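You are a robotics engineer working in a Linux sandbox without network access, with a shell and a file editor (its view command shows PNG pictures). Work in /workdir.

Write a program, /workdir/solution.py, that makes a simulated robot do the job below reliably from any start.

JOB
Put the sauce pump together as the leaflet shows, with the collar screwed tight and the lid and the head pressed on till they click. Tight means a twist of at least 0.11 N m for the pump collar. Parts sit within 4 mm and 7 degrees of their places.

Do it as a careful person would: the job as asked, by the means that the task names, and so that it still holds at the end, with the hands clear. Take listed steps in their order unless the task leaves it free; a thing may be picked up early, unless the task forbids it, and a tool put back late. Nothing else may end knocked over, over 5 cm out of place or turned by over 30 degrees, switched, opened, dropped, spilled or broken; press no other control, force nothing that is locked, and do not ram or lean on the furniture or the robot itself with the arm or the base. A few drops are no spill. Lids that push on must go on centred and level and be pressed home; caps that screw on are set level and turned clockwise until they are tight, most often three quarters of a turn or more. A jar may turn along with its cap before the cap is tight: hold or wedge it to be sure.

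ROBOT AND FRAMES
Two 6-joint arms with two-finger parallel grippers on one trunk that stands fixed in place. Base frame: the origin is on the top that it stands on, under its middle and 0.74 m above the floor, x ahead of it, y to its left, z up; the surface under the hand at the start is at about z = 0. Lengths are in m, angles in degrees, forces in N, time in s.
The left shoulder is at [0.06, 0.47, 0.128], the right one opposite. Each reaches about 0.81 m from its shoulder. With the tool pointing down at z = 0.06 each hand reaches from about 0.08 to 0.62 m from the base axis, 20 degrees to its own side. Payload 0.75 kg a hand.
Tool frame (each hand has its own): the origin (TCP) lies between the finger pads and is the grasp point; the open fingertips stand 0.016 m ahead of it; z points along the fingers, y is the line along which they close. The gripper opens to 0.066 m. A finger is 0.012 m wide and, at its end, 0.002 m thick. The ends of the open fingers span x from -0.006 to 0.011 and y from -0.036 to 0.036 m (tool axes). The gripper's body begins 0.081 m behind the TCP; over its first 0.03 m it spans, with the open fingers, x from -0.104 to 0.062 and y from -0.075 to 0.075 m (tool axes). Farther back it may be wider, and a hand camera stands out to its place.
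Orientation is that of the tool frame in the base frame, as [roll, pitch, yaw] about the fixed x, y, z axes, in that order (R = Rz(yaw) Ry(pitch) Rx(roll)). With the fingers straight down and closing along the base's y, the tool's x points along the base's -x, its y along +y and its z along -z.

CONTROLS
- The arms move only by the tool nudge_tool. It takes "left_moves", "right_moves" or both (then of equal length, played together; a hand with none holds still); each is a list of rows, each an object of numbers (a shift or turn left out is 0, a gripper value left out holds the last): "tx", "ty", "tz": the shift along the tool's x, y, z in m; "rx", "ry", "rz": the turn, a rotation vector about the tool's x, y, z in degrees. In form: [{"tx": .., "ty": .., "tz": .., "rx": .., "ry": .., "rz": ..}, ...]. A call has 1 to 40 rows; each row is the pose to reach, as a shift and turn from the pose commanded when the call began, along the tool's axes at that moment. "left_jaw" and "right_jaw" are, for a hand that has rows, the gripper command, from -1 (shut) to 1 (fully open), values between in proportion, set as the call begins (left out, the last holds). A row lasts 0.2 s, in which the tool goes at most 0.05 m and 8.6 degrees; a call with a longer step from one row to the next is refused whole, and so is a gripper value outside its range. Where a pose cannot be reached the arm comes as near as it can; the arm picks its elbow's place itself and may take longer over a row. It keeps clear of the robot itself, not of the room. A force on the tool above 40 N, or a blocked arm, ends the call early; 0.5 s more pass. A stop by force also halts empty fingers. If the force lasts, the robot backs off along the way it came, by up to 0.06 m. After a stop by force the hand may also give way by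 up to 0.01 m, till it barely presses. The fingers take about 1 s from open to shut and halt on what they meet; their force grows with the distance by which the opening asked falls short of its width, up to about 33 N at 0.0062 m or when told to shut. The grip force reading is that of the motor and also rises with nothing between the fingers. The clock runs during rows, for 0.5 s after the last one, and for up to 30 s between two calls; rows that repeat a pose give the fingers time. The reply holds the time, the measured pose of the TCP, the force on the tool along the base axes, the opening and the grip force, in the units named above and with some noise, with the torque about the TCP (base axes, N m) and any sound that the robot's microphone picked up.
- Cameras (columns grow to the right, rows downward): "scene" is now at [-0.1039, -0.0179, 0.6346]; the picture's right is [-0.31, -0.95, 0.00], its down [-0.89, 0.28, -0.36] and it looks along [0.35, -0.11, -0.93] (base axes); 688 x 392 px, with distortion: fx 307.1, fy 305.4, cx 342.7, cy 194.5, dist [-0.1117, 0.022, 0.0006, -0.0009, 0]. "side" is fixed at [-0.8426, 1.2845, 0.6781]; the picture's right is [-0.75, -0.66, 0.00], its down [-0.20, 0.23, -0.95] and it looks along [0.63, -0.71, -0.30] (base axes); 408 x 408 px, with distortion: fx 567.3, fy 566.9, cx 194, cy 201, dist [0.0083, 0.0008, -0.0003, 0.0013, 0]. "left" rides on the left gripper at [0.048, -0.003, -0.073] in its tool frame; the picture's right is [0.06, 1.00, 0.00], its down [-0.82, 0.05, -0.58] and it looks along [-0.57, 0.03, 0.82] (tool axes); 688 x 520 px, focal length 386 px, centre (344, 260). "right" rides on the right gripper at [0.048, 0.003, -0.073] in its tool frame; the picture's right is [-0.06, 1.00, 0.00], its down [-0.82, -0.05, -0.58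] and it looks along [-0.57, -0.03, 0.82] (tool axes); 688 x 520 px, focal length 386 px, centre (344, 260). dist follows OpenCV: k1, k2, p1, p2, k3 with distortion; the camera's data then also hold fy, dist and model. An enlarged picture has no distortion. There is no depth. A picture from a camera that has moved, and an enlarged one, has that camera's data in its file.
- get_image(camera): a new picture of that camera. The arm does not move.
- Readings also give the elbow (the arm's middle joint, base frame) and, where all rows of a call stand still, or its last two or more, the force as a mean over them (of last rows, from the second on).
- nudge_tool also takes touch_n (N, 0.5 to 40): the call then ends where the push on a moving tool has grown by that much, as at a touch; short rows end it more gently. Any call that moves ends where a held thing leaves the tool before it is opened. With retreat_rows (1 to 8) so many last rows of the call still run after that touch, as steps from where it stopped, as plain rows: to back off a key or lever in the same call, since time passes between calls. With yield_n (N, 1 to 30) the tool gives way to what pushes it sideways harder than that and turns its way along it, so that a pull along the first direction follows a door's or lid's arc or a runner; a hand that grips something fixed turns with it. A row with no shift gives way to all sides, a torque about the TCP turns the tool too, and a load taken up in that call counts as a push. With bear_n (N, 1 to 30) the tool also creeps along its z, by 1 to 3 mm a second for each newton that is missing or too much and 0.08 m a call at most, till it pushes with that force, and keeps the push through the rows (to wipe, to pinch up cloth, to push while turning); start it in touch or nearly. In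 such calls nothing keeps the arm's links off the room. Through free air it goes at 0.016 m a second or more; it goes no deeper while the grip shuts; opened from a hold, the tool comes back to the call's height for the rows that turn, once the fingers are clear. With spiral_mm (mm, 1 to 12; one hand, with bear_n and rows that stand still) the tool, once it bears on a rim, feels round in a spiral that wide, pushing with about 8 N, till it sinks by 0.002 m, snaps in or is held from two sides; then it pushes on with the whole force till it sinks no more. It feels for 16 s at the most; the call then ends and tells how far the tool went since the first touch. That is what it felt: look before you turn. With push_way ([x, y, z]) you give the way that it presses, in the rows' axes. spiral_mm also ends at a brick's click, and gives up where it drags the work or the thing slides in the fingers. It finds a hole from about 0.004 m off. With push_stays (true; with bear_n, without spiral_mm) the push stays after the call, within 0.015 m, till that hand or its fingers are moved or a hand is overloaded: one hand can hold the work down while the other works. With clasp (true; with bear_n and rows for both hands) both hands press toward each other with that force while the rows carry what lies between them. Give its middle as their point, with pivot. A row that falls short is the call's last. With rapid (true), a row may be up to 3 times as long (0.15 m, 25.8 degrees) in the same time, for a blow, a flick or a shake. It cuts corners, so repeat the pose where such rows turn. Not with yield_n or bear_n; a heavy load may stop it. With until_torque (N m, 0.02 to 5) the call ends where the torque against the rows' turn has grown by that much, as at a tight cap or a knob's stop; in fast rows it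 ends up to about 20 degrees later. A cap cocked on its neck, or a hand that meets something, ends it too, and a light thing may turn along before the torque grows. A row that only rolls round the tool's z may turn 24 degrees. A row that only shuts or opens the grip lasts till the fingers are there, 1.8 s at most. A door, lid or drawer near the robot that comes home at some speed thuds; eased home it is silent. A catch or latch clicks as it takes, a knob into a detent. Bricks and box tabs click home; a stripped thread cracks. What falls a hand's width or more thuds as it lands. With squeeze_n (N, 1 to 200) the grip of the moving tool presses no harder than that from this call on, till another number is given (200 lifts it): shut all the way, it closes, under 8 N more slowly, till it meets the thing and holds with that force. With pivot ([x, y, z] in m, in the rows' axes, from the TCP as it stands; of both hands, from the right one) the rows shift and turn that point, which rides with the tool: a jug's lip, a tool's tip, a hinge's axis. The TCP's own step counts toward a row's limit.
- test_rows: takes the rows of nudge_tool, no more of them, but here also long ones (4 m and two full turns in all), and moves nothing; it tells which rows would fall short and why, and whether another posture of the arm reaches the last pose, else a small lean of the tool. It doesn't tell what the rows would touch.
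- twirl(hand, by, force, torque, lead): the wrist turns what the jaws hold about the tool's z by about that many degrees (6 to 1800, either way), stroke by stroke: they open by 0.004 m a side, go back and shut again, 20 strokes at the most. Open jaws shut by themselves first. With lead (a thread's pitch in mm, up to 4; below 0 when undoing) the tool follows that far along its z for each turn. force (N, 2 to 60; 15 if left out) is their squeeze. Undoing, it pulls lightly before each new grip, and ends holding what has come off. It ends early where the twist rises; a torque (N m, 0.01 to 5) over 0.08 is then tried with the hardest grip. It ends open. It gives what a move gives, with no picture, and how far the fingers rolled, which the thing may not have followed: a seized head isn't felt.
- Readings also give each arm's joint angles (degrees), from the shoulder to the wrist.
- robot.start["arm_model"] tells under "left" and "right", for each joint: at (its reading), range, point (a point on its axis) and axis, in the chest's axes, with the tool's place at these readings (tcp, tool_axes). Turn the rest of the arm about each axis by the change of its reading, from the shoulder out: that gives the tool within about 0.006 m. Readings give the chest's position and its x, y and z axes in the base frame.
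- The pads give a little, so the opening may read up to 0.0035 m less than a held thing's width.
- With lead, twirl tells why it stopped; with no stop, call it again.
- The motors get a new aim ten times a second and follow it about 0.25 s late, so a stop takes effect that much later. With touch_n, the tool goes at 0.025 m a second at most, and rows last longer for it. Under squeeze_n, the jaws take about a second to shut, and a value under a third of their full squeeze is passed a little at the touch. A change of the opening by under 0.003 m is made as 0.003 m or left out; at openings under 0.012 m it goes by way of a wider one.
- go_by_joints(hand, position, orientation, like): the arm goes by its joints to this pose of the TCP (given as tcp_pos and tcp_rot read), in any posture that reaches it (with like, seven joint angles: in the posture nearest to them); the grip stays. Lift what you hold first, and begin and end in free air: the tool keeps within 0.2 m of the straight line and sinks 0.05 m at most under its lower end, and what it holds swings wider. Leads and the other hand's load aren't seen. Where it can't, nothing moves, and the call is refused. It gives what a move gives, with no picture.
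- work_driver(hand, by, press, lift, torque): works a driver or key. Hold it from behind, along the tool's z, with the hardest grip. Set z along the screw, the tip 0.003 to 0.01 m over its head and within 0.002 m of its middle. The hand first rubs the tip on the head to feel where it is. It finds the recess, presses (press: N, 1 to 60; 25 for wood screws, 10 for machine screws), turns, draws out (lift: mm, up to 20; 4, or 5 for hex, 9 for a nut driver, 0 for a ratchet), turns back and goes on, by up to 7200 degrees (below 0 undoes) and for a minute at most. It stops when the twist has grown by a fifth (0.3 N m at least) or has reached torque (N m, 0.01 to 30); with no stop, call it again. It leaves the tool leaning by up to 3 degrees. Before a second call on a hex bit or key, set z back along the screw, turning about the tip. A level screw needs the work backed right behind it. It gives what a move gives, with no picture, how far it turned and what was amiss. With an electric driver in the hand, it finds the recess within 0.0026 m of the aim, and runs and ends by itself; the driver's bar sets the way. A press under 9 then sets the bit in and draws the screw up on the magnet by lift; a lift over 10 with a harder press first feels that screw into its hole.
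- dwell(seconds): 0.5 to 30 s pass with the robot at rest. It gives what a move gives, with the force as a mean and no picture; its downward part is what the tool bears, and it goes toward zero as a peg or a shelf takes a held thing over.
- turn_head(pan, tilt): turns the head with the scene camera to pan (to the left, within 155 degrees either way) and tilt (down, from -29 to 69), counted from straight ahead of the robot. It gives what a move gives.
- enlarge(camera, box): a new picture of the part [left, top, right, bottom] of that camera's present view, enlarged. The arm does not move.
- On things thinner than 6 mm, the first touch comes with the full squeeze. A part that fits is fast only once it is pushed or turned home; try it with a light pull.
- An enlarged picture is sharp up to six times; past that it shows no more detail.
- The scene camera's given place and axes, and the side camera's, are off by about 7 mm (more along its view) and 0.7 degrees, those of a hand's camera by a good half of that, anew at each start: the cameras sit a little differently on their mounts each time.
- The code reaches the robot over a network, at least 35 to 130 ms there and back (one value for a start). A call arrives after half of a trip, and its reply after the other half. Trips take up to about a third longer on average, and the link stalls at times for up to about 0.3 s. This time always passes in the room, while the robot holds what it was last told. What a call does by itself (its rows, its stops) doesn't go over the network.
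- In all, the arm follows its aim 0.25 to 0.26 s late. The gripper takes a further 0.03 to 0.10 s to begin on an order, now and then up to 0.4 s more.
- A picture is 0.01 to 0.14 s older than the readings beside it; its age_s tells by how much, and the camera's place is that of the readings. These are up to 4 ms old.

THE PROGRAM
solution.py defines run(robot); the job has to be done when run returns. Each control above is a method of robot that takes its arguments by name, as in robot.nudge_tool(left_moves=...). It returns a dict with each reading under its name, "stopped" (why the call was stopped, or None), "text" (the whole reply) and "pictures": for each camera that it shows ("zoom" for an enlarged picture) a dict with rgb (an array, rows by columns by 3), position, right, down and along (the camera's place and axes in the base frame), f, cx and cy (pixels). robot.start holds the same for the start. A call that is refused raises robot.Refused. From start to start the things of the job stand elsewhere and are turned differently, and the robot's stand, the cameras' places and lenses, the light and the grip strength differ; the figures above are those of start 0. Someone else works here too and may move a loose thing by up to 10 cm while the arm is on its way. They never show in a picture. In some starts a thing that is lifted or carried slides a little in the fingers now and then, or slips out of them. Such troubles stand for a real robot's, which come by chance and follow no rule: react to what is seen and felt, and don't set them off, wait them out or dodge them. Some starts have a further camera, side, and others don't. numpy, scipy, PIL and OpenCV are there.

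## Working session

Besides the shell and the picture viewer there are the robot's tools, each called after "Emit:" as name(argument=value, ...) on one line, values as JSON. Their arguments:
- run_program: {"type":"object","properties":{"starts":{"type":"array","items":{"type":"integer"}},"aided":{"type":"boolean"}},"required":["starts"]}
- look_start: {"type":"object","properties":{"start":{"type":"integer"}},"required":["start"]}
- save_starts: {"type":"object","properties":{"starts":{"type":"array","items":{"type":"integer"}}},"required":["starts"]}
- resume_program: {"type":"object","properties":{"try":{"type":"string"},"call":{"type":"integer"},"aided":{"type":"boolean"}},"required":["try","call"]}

Start 0 reads:
clock: 0.0
left_tcp_pos: [0.3967, 0.4699, 0.2994]
left_tcp_rot: [179.9, -1.1, -179.8]
left_ft_force: [-1.0, 0.3, -0.2]
left_moment: [-0.02, 0.01, -0.01]
left_width: 0.0659
left_finger_force: 0.1
left_joint angles: [0.0, -2.1, 0.0, 78.8, -0.1, 104.4, 0.1]
left_elbow: [0.1092, 0.47, 0.43]
right_tcp_pos: [0.2856, -0.3062, 0.3063]
right_tcp_rot: [-179.3, -0.9, -179.9]
right_ft_force: [-0.2, -0.3, -0.5]
right_moment: [0.02, -0.05, 0.0]
right_width: 0.0659
right_finger_force: 0.0
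right_joint angles: [36.0, -12.8, 0.0, 88.9, 0.0, 105.1, 35.9]
right_elbow: [0.0529, -0.4749, 0.434]
chest position: [0.0, 0.0001, 0.1282]
chest axes: [[1.0, 0.0, 0.0], [0.0, 1.0, 0.0], [0.0, 0.0, 1.0]]
head pan, tilt: [-17.8, 68.8]
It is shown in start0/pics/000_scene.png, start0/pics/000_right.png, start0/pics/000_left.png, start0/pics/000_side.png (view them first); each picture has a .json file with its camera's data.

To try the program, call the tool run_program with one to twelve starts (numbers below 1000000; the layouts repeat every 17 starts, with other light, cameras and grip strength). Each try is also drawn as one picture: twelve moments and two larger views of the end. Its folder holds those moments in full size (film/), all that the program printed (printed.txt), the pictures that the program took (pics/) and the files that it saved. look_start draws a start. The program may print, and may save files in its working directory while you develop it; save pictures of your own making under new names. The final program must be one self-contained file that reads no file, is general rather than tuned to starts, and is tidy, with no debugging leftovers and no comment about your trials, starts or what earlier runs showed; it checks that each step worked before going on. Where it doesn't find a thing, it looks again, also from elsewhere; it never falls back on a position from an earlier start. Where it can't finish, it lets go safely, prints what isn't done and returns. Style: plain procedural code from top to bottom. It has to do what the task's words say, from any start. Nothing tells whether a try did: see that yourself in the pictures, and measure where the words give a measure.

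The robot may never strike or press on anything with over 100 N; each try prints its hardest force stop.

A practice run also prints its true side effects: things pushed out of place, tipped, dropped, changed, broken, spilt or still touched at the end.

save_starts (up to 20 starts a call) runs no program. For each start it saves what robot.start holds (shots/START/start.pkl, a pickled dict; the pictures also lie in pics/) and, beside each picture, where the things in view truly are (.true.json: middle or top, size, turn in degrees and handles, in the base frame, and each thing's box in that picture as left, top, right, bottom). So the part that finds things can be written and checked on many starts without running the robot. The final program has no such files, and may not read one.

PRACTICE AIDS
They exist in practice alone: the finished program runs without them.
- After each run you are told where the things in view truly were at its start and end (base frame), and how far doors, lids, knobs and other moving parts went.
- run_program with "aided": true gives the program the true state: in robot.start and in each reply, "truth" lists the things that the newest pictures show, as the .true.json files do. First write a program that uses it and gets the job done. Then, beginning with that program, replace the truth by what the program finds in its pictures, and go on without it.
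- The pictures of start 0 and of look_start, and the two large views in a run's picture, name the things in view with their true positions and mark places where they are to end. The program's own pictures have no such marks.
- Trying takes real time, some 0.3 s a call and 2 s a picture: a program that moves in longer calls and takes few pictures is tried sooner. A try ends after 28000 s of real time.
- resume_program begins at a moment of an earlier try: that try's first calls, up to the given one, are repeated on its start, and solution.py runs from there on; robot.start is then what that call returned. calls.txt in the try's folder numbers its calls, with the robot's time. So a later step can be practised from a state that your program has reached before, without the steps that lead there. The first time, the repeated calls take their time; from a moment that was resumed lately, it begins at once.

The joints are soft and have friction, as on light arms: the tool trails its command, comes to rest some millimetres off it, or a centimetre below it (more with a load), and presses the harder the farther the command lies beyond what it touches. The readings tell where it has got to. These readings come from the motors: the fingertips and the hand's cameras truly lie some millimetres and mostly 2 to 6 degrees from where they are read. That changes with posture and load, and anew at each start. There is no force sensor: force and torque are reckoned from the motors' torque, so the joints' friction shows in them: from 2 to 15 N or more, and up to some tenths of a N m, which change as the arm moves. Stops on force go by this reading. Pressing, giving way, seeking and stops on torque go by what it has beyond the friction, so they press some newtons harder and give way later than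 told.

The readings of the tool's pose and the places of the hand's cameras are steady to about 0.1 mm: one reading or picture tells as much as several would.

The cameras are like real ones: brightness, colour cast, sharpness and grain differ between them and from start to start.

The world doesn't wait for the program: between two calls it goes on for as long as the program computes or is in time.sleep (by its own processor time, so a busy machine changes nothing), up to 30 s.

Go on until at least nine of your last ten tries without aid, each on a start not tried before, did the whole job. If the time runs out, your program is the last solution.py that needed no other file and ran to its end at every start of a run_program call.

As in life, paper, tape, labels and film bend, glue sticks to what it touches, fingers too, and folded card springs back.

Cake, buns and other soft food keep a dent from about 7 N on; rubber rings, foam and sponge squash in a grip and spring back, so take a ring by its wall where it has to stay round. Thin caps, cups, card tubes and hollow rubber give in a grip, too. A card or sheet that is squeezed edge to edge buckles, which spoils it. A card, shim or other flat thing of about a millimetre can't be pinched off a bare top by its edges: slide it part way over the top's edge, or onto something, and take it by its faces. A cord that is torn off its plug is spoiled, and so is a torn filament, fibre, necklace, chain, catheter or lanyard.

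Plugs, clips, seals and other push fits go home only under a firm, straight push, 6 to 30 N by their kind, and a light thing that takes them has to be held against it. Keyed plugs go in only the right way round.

```bash
cd /workdir; ls -laR . | head -50; for f in start0/pics/*.json; do echo $f; cat $f; echo; done; nproc; free -g; python3 -c "import cv2, scipy, numpy; print(cv2.__version__, scipy.__version__, numpy.__version__)"; pip list 2>/dev/null
```

```text
.:
total 16
drwxr-xr-x  4 agent agent 4096 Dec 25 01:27 .
drwxr-xr-x 22 root  root  4096 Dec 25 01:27 ..
drwxr-xr-x  2 agent agent 4096 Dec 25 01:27 pics
drwxr-xr-x  3 agent agent 4096 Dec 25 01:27 start0

./pics:
total 8
drwxr-xr-x 2 agent agent 4096 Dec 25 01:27 .
drwxr-xr-x 4 agent agent 4096 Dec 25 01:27 ..

./start0:
total 12
drwxr-xr-x 3 agent agent 4096 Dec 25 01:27 .
drwxr-xr-x 4 agent agent 4096 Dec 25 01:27 ..
drwxr-xr-x 2 agent agent 4096 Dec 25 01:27 pics

./start0/pics:
total 1512
drwxr-xr-x 2 agent agent   4096 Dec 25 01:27 .
drwxr-xr-x 3 agent agent   4096 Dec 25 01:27 ..
-rw-r--r-- 1 agent agent    195 Jan  1  1970 000_left.json
-rw-r--r-- 1 agent agent 450407 Jan  1  1970 000_left.png
-rw-r--r-- 1 agent agent    201 Jan  1  1970 000_right.json
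-rw-r--r-- 1 agent agent 449220 Jan  1  1970 000_right.png
-rw-r--r-- 1 agent agent    278 Jan  1  1970 000_scene.json
-rw-r--r-- 1 agent agent 353605 Jan  1  1970 000_scene.png
-rw-r--r-- 1 agent agent    273 Jan  1  1970 000_side.json
-rw-r--r-- 1 agent agent 262354 Jan  1  1970 000_side.png
start0/pics/000_left.json
{"position": [0.351, 0.4668, 0.3741], "right": [-0.0615, 0.9981, 0.0028], "down": [0.8276, 0.0494, 0.5592], "along": [0.558, 0.0367, -0.829], "f": 385.9, "cx": 344.0, "cy": 260.0, "age_s": 0.091}
start0/pics/000_right.json
{"position": [0.2384, -0.3036, 0.3787], "right": [0.0596, 0.9981, -0.0123], "down": [0.8254, -0.0424, 0.5629], "along": [0.5613, -0.0437, -0.8265], "f": 385.9, "cx": 344.0, "cy": 260.0, "age_s": 0.102}
start0/pics/000_scene.json
{"position": [-0.1039, -0.0179, 0.6346], "right": [-0.3052, -0.9523, 0.0], "down": [-0.8876, 0.2844, -0.3624], "along": [0.3451, -0.1106, -0.932], "f": 307.1, "cx": 342.7, "cy": 194.5, "fy": 305.4, "dist": [-0.1117, 0.022, 0.0006, -0.0009, 0], "model": "radial", "age_s": 0.105}
start0/pics/000_side.json
{"position": [-0.8426, 1.2845, 0.6781], "right": [-0.7474, -0.6644, 0.0], "down": [-0.2, 0.225, -0.9536], "along": [0.6336, -0.7127, -0.301], "f": 567.3, "cx": 194.0, "cy": 201.0, "fy": 566.9, "dist": [0.0083, 0.0008, -0.0003, 0.0013, 0], "model": "radial", "age_s": 0.106}
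2
               total        used        free      shared  buff/cache   available
Mem:               3           0           3           0           0           3
Swap:              0           0           0
4.12.0 1.16.1 2.3.5
```

View /workdir/start0/pics/000_scene.png

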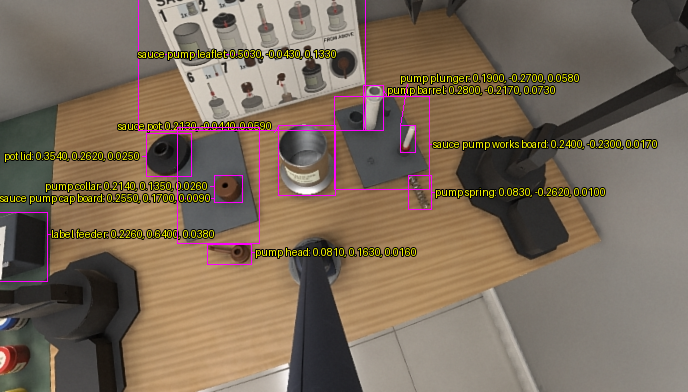

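View /workdir/start0/pics/000_right.png

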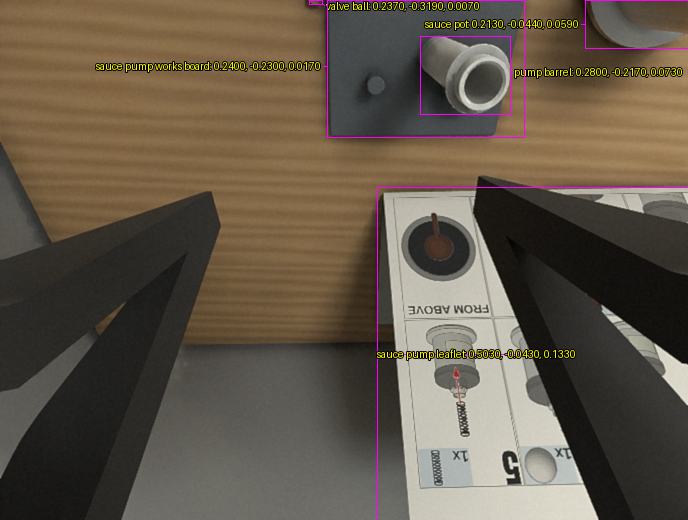

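View /workdir/start0/pics/000_left.png

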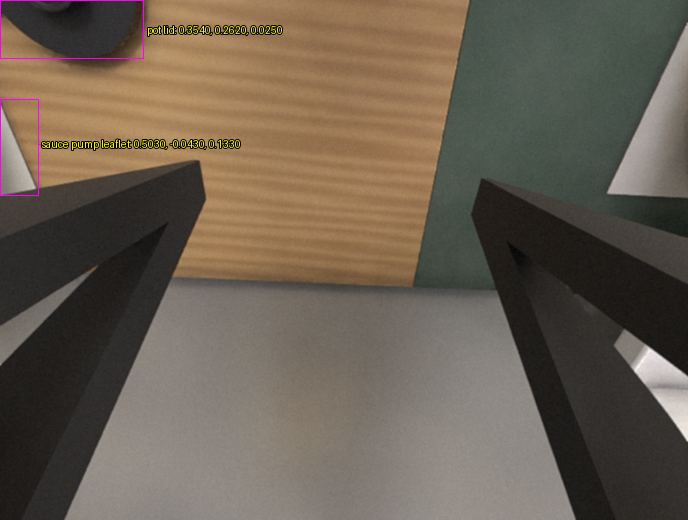

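View /workdir/start0/pics/000_side.png

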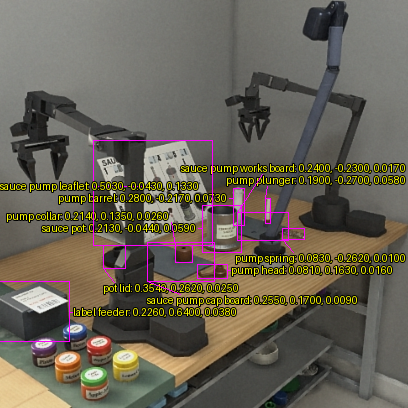

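Emit:
save_starts(starts=[0,1,2,3,4,5,6,7,8,9,10,11,12,13,14,15,16])

```text
shots/0: start.pkl, pics/000_scene.true.json, pics/000_right.true.json, pics/000_left.true.json, pics/000_side.true.json
shots/1: start.pkl, pics/000_scene.true.json, pics/000_right.true.json, pics/000_left.true.json, pics/000_side.true.json
shots/2: start.pkl, pics/000_scene.true.json, pics/000_right.true.json, pics/000_left.true.json, pics/000_side.true.json
shots/3: start.pkl, pics/000_scene.true.json, pics/000_right.true.json, pics/000_left.true.json, pics/000_side.true.json
shots/4: start.pkl, pics/000_scene.true.json, pics/000_right.true.json, pics/000_left.true.json, pics/000_side.true.json
shots/5: start.pkl, pics/000_scene.true.json, pics/000_right.true.json, pics/000_left.true.json, pics/000_side.true.json
shots/6: start.pkl, pics/000_scene.true.json, pics/000_right.true.json, pics/000_left.true.json, pics/000_side.true.json
shots/7: start.pkl, pics/000_scene.true.json, pics/000_right.true.json, pics/000_left.true.json, pics/000_side.true.json
shots/8: start.pkl, pics/000_scene.true.json, pics/000_right.true.json, pics/000_left.true.json, pics/000_side.true.json
shots/9: start.pkl, pics/000_scene.true.json, pics/000_right.true.json, pics/000_left.true.json, pics/000_side.true.json
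shots/10: start.pkl, pics/000_scene.true.json, pics/000_right.true.json, pics/000_left.true.json, pics/000_side.true.json
shots/11: start.pkl, pics/000_scene.true.json, pics/000_right.true.json, pics/000_left.true.json, pics/000_side.true.json
shots/12: start.pkl, pics/000_scene.true.json, pics/000_right.true.json, pics/000_left.true.json, pics/000_side.true.json
shots/13: start.pkl, pics/000_scene.true.json, pics/000_right.true.json, pics/000_left.true.json, pics/000_side.true.json
shots/14: start.pkl, pics/000_scene.true.json, pics/000_right.true.json, pics/000_left.true.json, pics/000_side.true.json
shots/15: start.pkl, pics/000_scene.true.json, pics/000_right.true.json, pics/000_left.true.json, pics/000_side.true.json
shots/16: start.pkl, pics/000_scene.true.json, pics/000_right.true.json, pics/000_left.true.json, pics/000_side.true.json
```

```bash
cd /workdir; cat > solution.py <<'EOF'
import numpy as np
def run(robot):
    s = robot.start
    for k,v in s.items():
        if k!='pictures': print(k, v)
    r = robot.turn_head(pan=0, tilt=45)
    print(r['text'])
    r = robot.get_image(camera='scene')
    print(r['text'])
    print(r.keys())
    for box in ([220,80,470,260],[230,110,345,200],[340,110,455,200],[230,170,345,260],[340,170,455,260]):
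        r = robot.enlarge(camera='scene', box=box)
        print(r['text'])
        print({k:(v if k!='rgb' else v.shape) for k,v in r['pictures']['zoom'].items()})
EOF
```

```text
(no output)
```

Emit:
run_program(starts=[0], aided=true)

```text
start 0: the program ran to its end; ended at 2 s after 7 calls; force stops 0; side effects: none; picture: runs/002_start0/film.png
truly, at the start (base frame, m): sauce pot middle [0.213, -0.044, 0.059], turned -116.0 degrees; pump barrel middle [0.28, -0.217, 0.073], turned -38.0 degrees; valve ball middle [0.237, -0.319, 0.007], turned 14.0 degrees; pump spring middle [0.083, -0.262, 0.01], turned -89.0 degrees; pump plunger middle [0.19, -0.27, 0.058], turned -90.0 degrees; pot lid middle [0.354, 0.262, 0.025], turned 166.0 degrees; pump collar middle [0.214, 0.135, 0.026], turned -112.0 degrees; pump head middle [0.081, 0.163, 0.016], turned -26.0 degrees; sauce pump works board middle [0.24, -0.23, 0.017], turned -90.0 degrees; label feeder middle [0.226, 0.64, 0.038], turned -90.0 degrees; sauce pump leaflet middle [0.503, -0.043, 0.133], turned -89.0 degrees; sauce pump cap board middle [0.255, 0.17, 0.009], turned -90.0 degrees
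truly, at the end (base frame, m): sauce pot middle [0.213, -0.044, 0.059], turned -116.0 degrees; pump barrel middle [0.28, -0.217, 0.073], turned -38.0 degrees; valve ball middle [0.237, -0.319, 0.007], turned 14.0 degrees; pump spring middle [0.083, -0.262, 0.01], turned -89.0 degrees; pump plunger middle [0.19, -0.27, 0.058], turned -90.0 degrees; pot lid middle [0.354, 0.262, 0.025], turned 166.0 degrees; pump collar middle [0.214, 0.135, 0.026], turned -112.0 degrees; pump head middle [0.081, 0.163, 0.016], turned -26.0 degrees; sauce pump works board middle [0.24, -0.23, 0.017], turned -90.0 degrees; label feeder middle [0.226, 0.64, 0.038], turned -90.0 degrees; sauce pump leaflet middle [0.503, -0.043, 0.133], turned -89.0 degrees; sauce pump cap board middle [0.255, 0.17, 0.009], turned -90.0 degrees
3], 'tool_axes': [[-0.9999, -0.0011, 0.0155], [-0.0013, 0.9999, -0.0117], [-0.0154, -0.0117, -0.9998]]}}
clock: 1.4
left_tcp_pos: [0.3967, 0.4702, 0.2995]
left_tcp_rot: [179.8, -1.1, -179.8]
left_ft_force: [-2.1, 0.2, -0.4]
left_moment: [-0.06, -0.01, -0.07]
left_width: 0.0659
left_finger_force: 0.2
left_joint angles: [0.0, -2.1, 0.0, 78.8, -0.2, 104.4, 0.1]
left_elbow: [0.1092, 0.47, 0.43]
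right_tcp_pos: [0.2855, -0.306, 0.3063]
right_tcp_rot: [-179.4, -0.9, -179.9]
right_ft_force: [0.7, -0.1, 1.6]
right_moment: [-0.11, 0.0, -0.02]
right_width: 0.0659
right_finger_force: 0.0
right_joint angles: [36.0, -12.8, 0.0, 88.9, 0.1, 105.1, 35.9]
right_elbow: [0.0529, -0.4749, 0.434]
chest position: [0.0, 0.0001, 0.1282]
chest axes: [[1.0, 0.0, 0.0], [0.0, 1.0, 0.0], [0.0, 0.0, 1.0]]
head pan, tilt: [0.0, 44.9]
taken
dict_keys(['stopped', 'text', 'taken', 'truth', 'pictures'])
2.08 times; it has an f, cx and cy of its own
{'position': array([-0.0728, -0.    ,  0.6654]), 'right': array([-8.e-04, -1.e+00,  0.e+00]), 'down': array([-7.062e-01,  5.000e-04, -7.080e-01]), 'along': array([ 7.080e-01, -5.000e-04, -7.062e-01]), 'f': 637.9, 'cx': 338.3, 'cy': 248.2, 'age_s': 0.104, 'rgb': (389, 688, 3)}
4.19 times; it has an f, cx and cy of its own
{'position': array([-0.0728, -0.    ,  0.6654]), 'right': array([-8.e-04, -1.e+00,  0.e+00]), 'down': array([-7.062e-01,  5.000e-04, -7.080e-01]), 'along': array([ 7.080e-01, -5.000e-04, -7.062e-01]), 'f': 1288.2, 'cx': 580.8, 'cy': 364.8, 'age_s': 0.094, 'rgb': (389, 688, 3)}
4.19 times; it has an f, cx and cy of its own
{'position': array([-0.0728, -0.    ,  0.6654]), 'right': array([-8.e-04, -1.e+00,  0.e+00]), 'down': array([-7.062e-01,  5.000e-04, -7.080e-01]), 'along': array([ 7.080e-01, -5.000e-04, -7.062e-01]), 'f': 1285.6, 'cx': 108.3, 'cy': 364.9, 'age_s': 0.104, 'rgb': (389, 688, 3)}
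4.21 times; it has an f, cx and cy of its own
{'position': array([-0.0728, -0.    ,  0.6654]), 'right': array([-8.e-04, -1.e+00,  0.e+00]), 'down': array([-7.062e-01,  5.000e-04, -7.080e-01]), 'along': array([ 7.080e-01, -5.000e-04, -7.062e-01]), 'f': 1293.6, 'cx': 581.0, 'cy': 105.6, 'age_s': 0.091, 'rgb': (389, 688, 3)}
4.21 times; it has an f, cx and cy of its own
{'position': array([-0.0728, -0.    ,  0.6654]), 'right': array([-8.e-04, -1.e+00,  0.e+00]), 'down': array([-7.062e-01,  5.000e-04, -7.080e-01]), 'along': array([ 7.080e-01, -5.000e-04, -7.062e-01]), 'f': 1292.3, 'cx': 108.3, 'cy': 105.5, 'age_s': 0.111, 'rgb': (389, 688, 3)}
```

```bash
cd /workdir; ls -R runs/002_start0; head -c 6000 runs/002_start0/printed.txt; cat runs/002_start0/calls.txt; ls -R shots/0; cat shots/0/pics/000_scene.true.json
```

```text
runs/002_start0:
calls.txt
film
film.png
pics
printed.txt
solution.py

runs/002_start0/film:
00_0s.png
01_0s.png
02_0s.png
03_1s.png
04_1s.png
05_1s.png
06_1s.png
07_1s.png
08_1s.png
09_2s.png
10_2s.png
11_2s.png

runs/002_start0/pics:
000_left.json
000_left.png
000_right.json
000_right.png
000_scene.json
000_scene.png
000_side.json
000_side.png
002_scene.json
002_scene.png
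003_zoom.json
003_zoom.png
004_zoom.json
004_zoom.png
005_zoom.json
005_zoom.png
006_zoom.json
006_zoom.png
007_zoom.json
007_zoom.png
stopped None
text clock: 0.0
left_tcp_pos: [0.3967, 0.4699, 0.2994]
left_tcp_rot: [179.9, -1.1, -179.8]
left_ft_force: [-1.0, 0.3, -0.2]
left_moment: [-0.02, 0.01, -0.01]
left_width: 0.0659
left_finger_force: 0.1
left_joint angles: [0.0, -2.1, 0.0, 78.8, -0.1, 104.4, 0.1]
left_elbow: [0.1092, 0.47, 0.43]
right_tcp_pos: [0.2856, -0.3062, 0.3063]
right_tcp_rot: [-179.3, -0.9, -179.9]
right_ft_force: [-0.2, -0.3, -0.5]
right_moment: [0.02, -0.05, 0.0]
right_width: 0.0659
right_finger_force: 0.0
right_joint angles: [36.0, -12.8, 0.0, 88.9, 0.0, 105.1, 35.9]
right_elbow: [0.0529, -0.4749, 0.434]
chest position: [0.0, 0.0001, 0.1282]
chest axes: [[1.0, 0.0, 0.0], [0.0, 1.0, 0.0], [0.0, 0.0, 1.0]]
head pan, tilt: [-17.8, 68.8]
clock 0.0
left_tcp_pos [0.3967, 0.4699, 0.2994]
left_tcp_rot [179.9, -1.1, -179.8]
left_ft_force [-1.0, 0.3, -0.2]
left_moment [-0.02, 0.01, -0.01]
left_width 0.0659
left_finger_force 0.1
left_joint angles [0.0, -2.1, 0.0, 78.8, -0.1, 104.4, 0.1]
left_elbow [0.1092, 0.47, 0.43]
right_tcp_pos [0.2856, -0.3062, 0.3063]
right_tcp_rot [-179.3, -0.9, -179.9]
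right_ft_force [-0.2, -0.3, -0.5]
right_moment [0.02, -0.05, 0.0]
right_width 0.0659
right_finger_force 0.0
right_joint angles [36.0, -12.8, 0.0, 88.9, 0.0, 105.1, 35.9]
right_elbow [0.0529, -0.4749, 0.434]
chest position [0.0, 0.0001, 0.1282]
chest axes [[1.0, 0.0, 0.0], [0.0, 1.0, 0.0], [0.0, 0.0, 1.0]]
head pan, tilt [-17.8, 68.8]
truth [{'name': 'sauce pot', 'centre': [0.213, -0.044, 0.059], 'size': [0.124, 0.124, 0.118], 'yaw': -116.0, 'tilt': 0, 'foot_top_z': [0.0, 0.118]}, {'name': 'pump barrel', 'centre': [0.28, -0.217, 0.073], 'size': [0.039, 0.039, 0.13], 'yaw': -38.0, 'tilt': 0, 'foot_top_z': [0.008, 0.138]}, {'name': 'valve ball', 'centre': [0.237, -0.319, 0.007], 'size': [0.013, 0.013, 0.013], 'yaw': 14.0, 'tilt': 0, 'foot_top_z': [0.0, 0.013]}, {'name': 'pump spring', 'centre': [0.083, -0.262, 0.01], 'size': [0.021, 0.021, 0.075], 'yaw': -89.0, 'tilt': 90, 'foot_top_z': [-0.004, 0.023]}, {'name': 'pump plunger', 'centre': [0.19, -0.27, 0.058], 'size': [0.021, 0.021, 0.1], 'yaw': -90.0, 'tilt': 0, 'foot_top_z': [0.008, 0.108]}, {'name': 'pot lid', 'centre': [0.354, 0.262, 0.025], 'size': [0.105, 0.105, 0.04], 'yaw': 166.0, 'tilt': 6, 'foot_top_z': [-0.001, 0.051]}, {'name': 'pump collar', 'centre': [0.214, 0.135, 0.026], 'size': [0.05, 0.05, 0.036], 'yaw': -112.0, 'tilt': 0, 'foot_top_z': [0.008, 0.044]}, {'name': 'pump head', 'centre': [0.081, 0.163, 0.016], 'size': [0.038, 0.087, 0.031], 'yaw': -26.0, 'tilt': 180, 'foot_top_z': [0.0, 0.031]}, {'name': 'sauce pump works board', 'centre': [0.24, -0.23, 0.017], 'size': [0.16, 0.22, 0.033], 'yaw': -90.0, 'tilt': 0, 'foot_top_z': [0.0, 0.033]}, {'name': 'label feeder', 'centre': [0.226, 0.64, 0.038], 'size': [0.12, 0.118, 0.075], 'yaw': -90.0, 'tilt': 0, 'foot_top_z': [0.0, 0.075]}, {'name': 'sauce pump leaflet',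 'centre': [0.503, -0.043, 0.133], 'size': [0.42, 0.193, 0.265], 'yaw': -89.0, 'tilt': 0, 'foot_top_z': [0.0, 0.265]}, {'name': 'sauce pump cap board', 'centre': [0.255, 0.17, 0.009], 'size': [0.16, 0.25, 0.018], 'yaw': -90.0, 'tilt': 0, 'foot_top_z': [0.0, 0.018]}]
arm_model {'left': {'at': [0.04, -2.07, 0.0, 78.76, -0.07, 104.45, 0.13], 'range': [[-175.0, 175.0], [-104.0, 70.0], [0.0, 0.0], [2.0, 178.0], [-175.0, 175.0], [-105.0, 126.0], [-175.0, 175.0]], 'point': [[0.06, 0.47, -0.048], [0.06, 0.47, 0.0], [0.06, 0.47, 0.0], [0.1087, 0.47, 0.302], [0.3033, 0.4698, 0.348], [0.4006, 0.4698, 0.3711], [0.3985, 0.4699, 0.2663]], 'axis': [[0.0, 0.0, -1.0], [0.0007, 1.0, 0.0], [0.0, 0.0, 0.0], [0.0007, 1.0, 0.0], [-0.9731, 0.0007, -0.2302], [0.0004, 1.0, 0.0012], [0.0199, -0.0012, 0.9998]], 'slides': [False, False, False, False, False, False, False], 'tcp': [0.3967, 0.47, 0.1713], 'tool_axes': [[-0.9998, -0.0027, 0.0191], [-0.0027, 1.0, 0.0013], [-0.0191, 0.0012, -0.9998]]}, 'right': {'at': [36.0, -12.79, 0.0, 88.86, 0.0, 105.08, 35.88], 'range': [[-175.0, 175.0], [-104.0, 70.0], [0.0, 0.0], [2.0, 178.0], [-175.0, 175.0], [-105.0, 126.0], [-175.0, 175.0]], 'point': [[0.06, -0.47, -0.048], [0.06, -0.47, 0.0], [0.06, -0.47, 0.0], [0.0532, -0.4749, 0.3058], [0.2103, -0.3608, 0.3539], [0.2888, -0.3038, 0.378], [0.2871, -0.305, 0.2733]], 'axis': [[0.0, 0.0, 1.0], [-0.5877, 0.809, 0.0], [0.0, 0.0, 0.0], [-0.5877, 0.809, 0.0], [0.7852, 0.5704, 0.2409], [-0.5878, 0.809, 0.0], [-0.0162, -0.0117, -0.9998]], 'slides': [False, False, False, False, False, False, False], 'tcp': [0.2856, -0.3061, 0.1783], 'tool_axes': [[-0.9999, -0.0011, 0.0155], [-0.0013, 0.9999, -0.0117], [-0.0154, -0.0117, -0.9998]]}}
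clock: 1.4
left_tcp_pos: [0.3967, 0.4702, 0.2995]
left_tcp_rot: [179.8, -1.1, -179.8]
left_ft_force: [-2.1, 0.2, -0.4]
left_moment: [-0.06, -0.01, -0.07]
left_width: 0.0659
left_finger_force: 0.2
left_joint angles: [0.0, -2.1, 0.0, 78.8, -0.2, 104.4, 0.1]
left_elbow: [0.1092, 0.47, 0.43]
right_tcp_pos: [0.2855, -0.306, 0.3063]
right_tcp_rot: [-179.4, -0.9, -179.9]
right_ft_force: [0.7, -0.1, 1.6]
right_moment: [-0.11, 0.0, -0.02]
right_width: 0.0659
right_finger_force: 0.0
right_joint angles: [36.0, -12.8, 0.0, 88.9, 0.1, 105.1, 35.9]
right_elbow: [0.0529, -0.4749, 0.434]
chest position: [0.0, 0.0001, 0.1282]
chest axes: [[1.0, 0.0, 0.0], [0.0, 1.0, 0.0], [0.0, 0.0, 1.0]]
head pan, tilt: [0.0, 44.9]
taken
dict_keys(['stopped', 'text', 'taken', 'truth', 'pictures'])
2.08 times; it has an f, cx and cy of its own
{'position': array([-0.0728, -0.    ,  0.6654]), 'right': array([-8.e-04, -1.e+00,  0.e+00]), 'down': array([-7.062e-01,  5.000e-04, -7.080e-01]), 'along': array([ 7.080e-01, -5.000e-04, -7.062e-01]), 'f': 637.9, 'cx': 338.3, 'cy': 248.2, 'age_s': 0.104, 'rgb': (389, 688, 3)}
4.19 times; it has an f, cx and cy of its own
{'position': array([-0.0728, -0.    ,  0.6654]), 'right': array([-8.e-04, -1.e+00,  0.e+00]), 'down': array([-7.062e-01,  5.000e-04, -7.080e-01]), 'along': array([ 7.080e-01, -5.000e-04, -7.062e-01]), 'f': 1288.2, 'cx': 580.8, 'cy': 364.8, 'age_s': 0.091 1.4 s turn_head
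2 1.5 s get_image
3 1.6 s enlarge
4 1.8 s enlarge
5 1.9 s enlarge
6 2.0 s enlarge
7 2.1 s enlarge
shots/0:
pics
start.pkl

shots/0/pics:
000_left.json
000_left.png
000_left.true.json
000_right.json
000_right.png
000_right.true.json
000_scene.json
000_scene.png
000_scene.true.json
000_side.json
000_side.png
000_side.true.json
{"time_s": 0.0, "things": [{"name": "sauce pot", "centre": [0.213, -0.044, 0.059], "size": [0.124, 0.124, 0.118], "yaw": -116.0, "tilt": 0, "foot_top_z": [0.0, 0.118], "box": [278, 125, 335, 195]}, {"name": "pump barrel", "centre": [0.28, -0.217, 0.073], "size": [0.039, 0.039, 0.13], "yaw": -38.0, "tilt": 0, "foot_top_z": [0.008, 0.138], "box": [363, 85, 383, 130]}, {"name": "valve ball", "centre": [0.237, -0.319, 0.007], "size": [0.013, 0.013, 0.013], "yaw": 14.0, "tilt": 0, "foot_top_z": [0.0, 0.013]}, {"name": "pump spring", "centre": [0.083, -0.262, 0.01], "size": [0.021, 0.021, 0.075], "yaw": -89.0, "tilt": 90, "foot_top_z": [-0.004, 0.023], "box": [408, 175, 431, 209]}, {"name": "pump plunger", "centre": [0.19, -0.27, 0.058], "size": [0.021, 0.021, 0.1], "yaw": -90.0, "tilt": 0, "foot_top_z": [0.008, 0.108], "box": [400, 125, 415, 152]}, {"name": "pot lid", "centre": [0.354, 0.262, 0.025], "size": [0.105, 0.105, 0.04], "yaw": 166.0, "tilt": 6, "foot_top_z": [-0.001, 0.051], "box": [146, 133, 191, 176]}, {"name": "pump collar", "centre": [0.214, 0.135, 0.026], "size": [0.05, 0.05, 0.036], "yaw": -112.0, "tilt": 0, "foot_top_z": [0.008, 0.044], "box": [214, 175, 242, 202]}, {"name": "pump head", "centre": [0.081, 0.163, 0.016], "size": [0.038, 0.087, 0.031], "yaw": -26.0, "tilt": 180, "foot_top_z": [0.0, 0.031], "box": [207, 244, 251, 264]}, {"name": "sauce pump works board", "centre": [0.24, -0.23, 0.017], "size": [0.16, 0.22, 0.033], "yaw": -90.0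, "tilt": 0, "foot_top_z": [0.0, 0.033], "box": [334, 96, 429, 189]}, {"name": "label feeder", "centre": [0.226, 0.64, 0.038], "size": [0.12, 0.118, 0.075], "yaw": -90.0, "tilt": 0, "foot_top_z": [0.0, 0.075], "box": [-17, 212, 47, 281]}, {"name": "sauce pump leaflet", "centre": [0.503, -0.043, 0.133], "size": [0.42, 0.193, 0.265], "yaw": -89.0, "tilt": 0, "foot_top_z": [0.0, 0.265], "box": [138, -23, 365, 130]}, {"name": "sauce pump cap board", "centre": [0.255, 0.17, 0.009], "size": [0.16, 0.25, 0.018], "yaw": -90.0, "tilt": 0, "foot_top_z": [0.0, 0.018], "box": [177, 127, 259, 243]}]}
```

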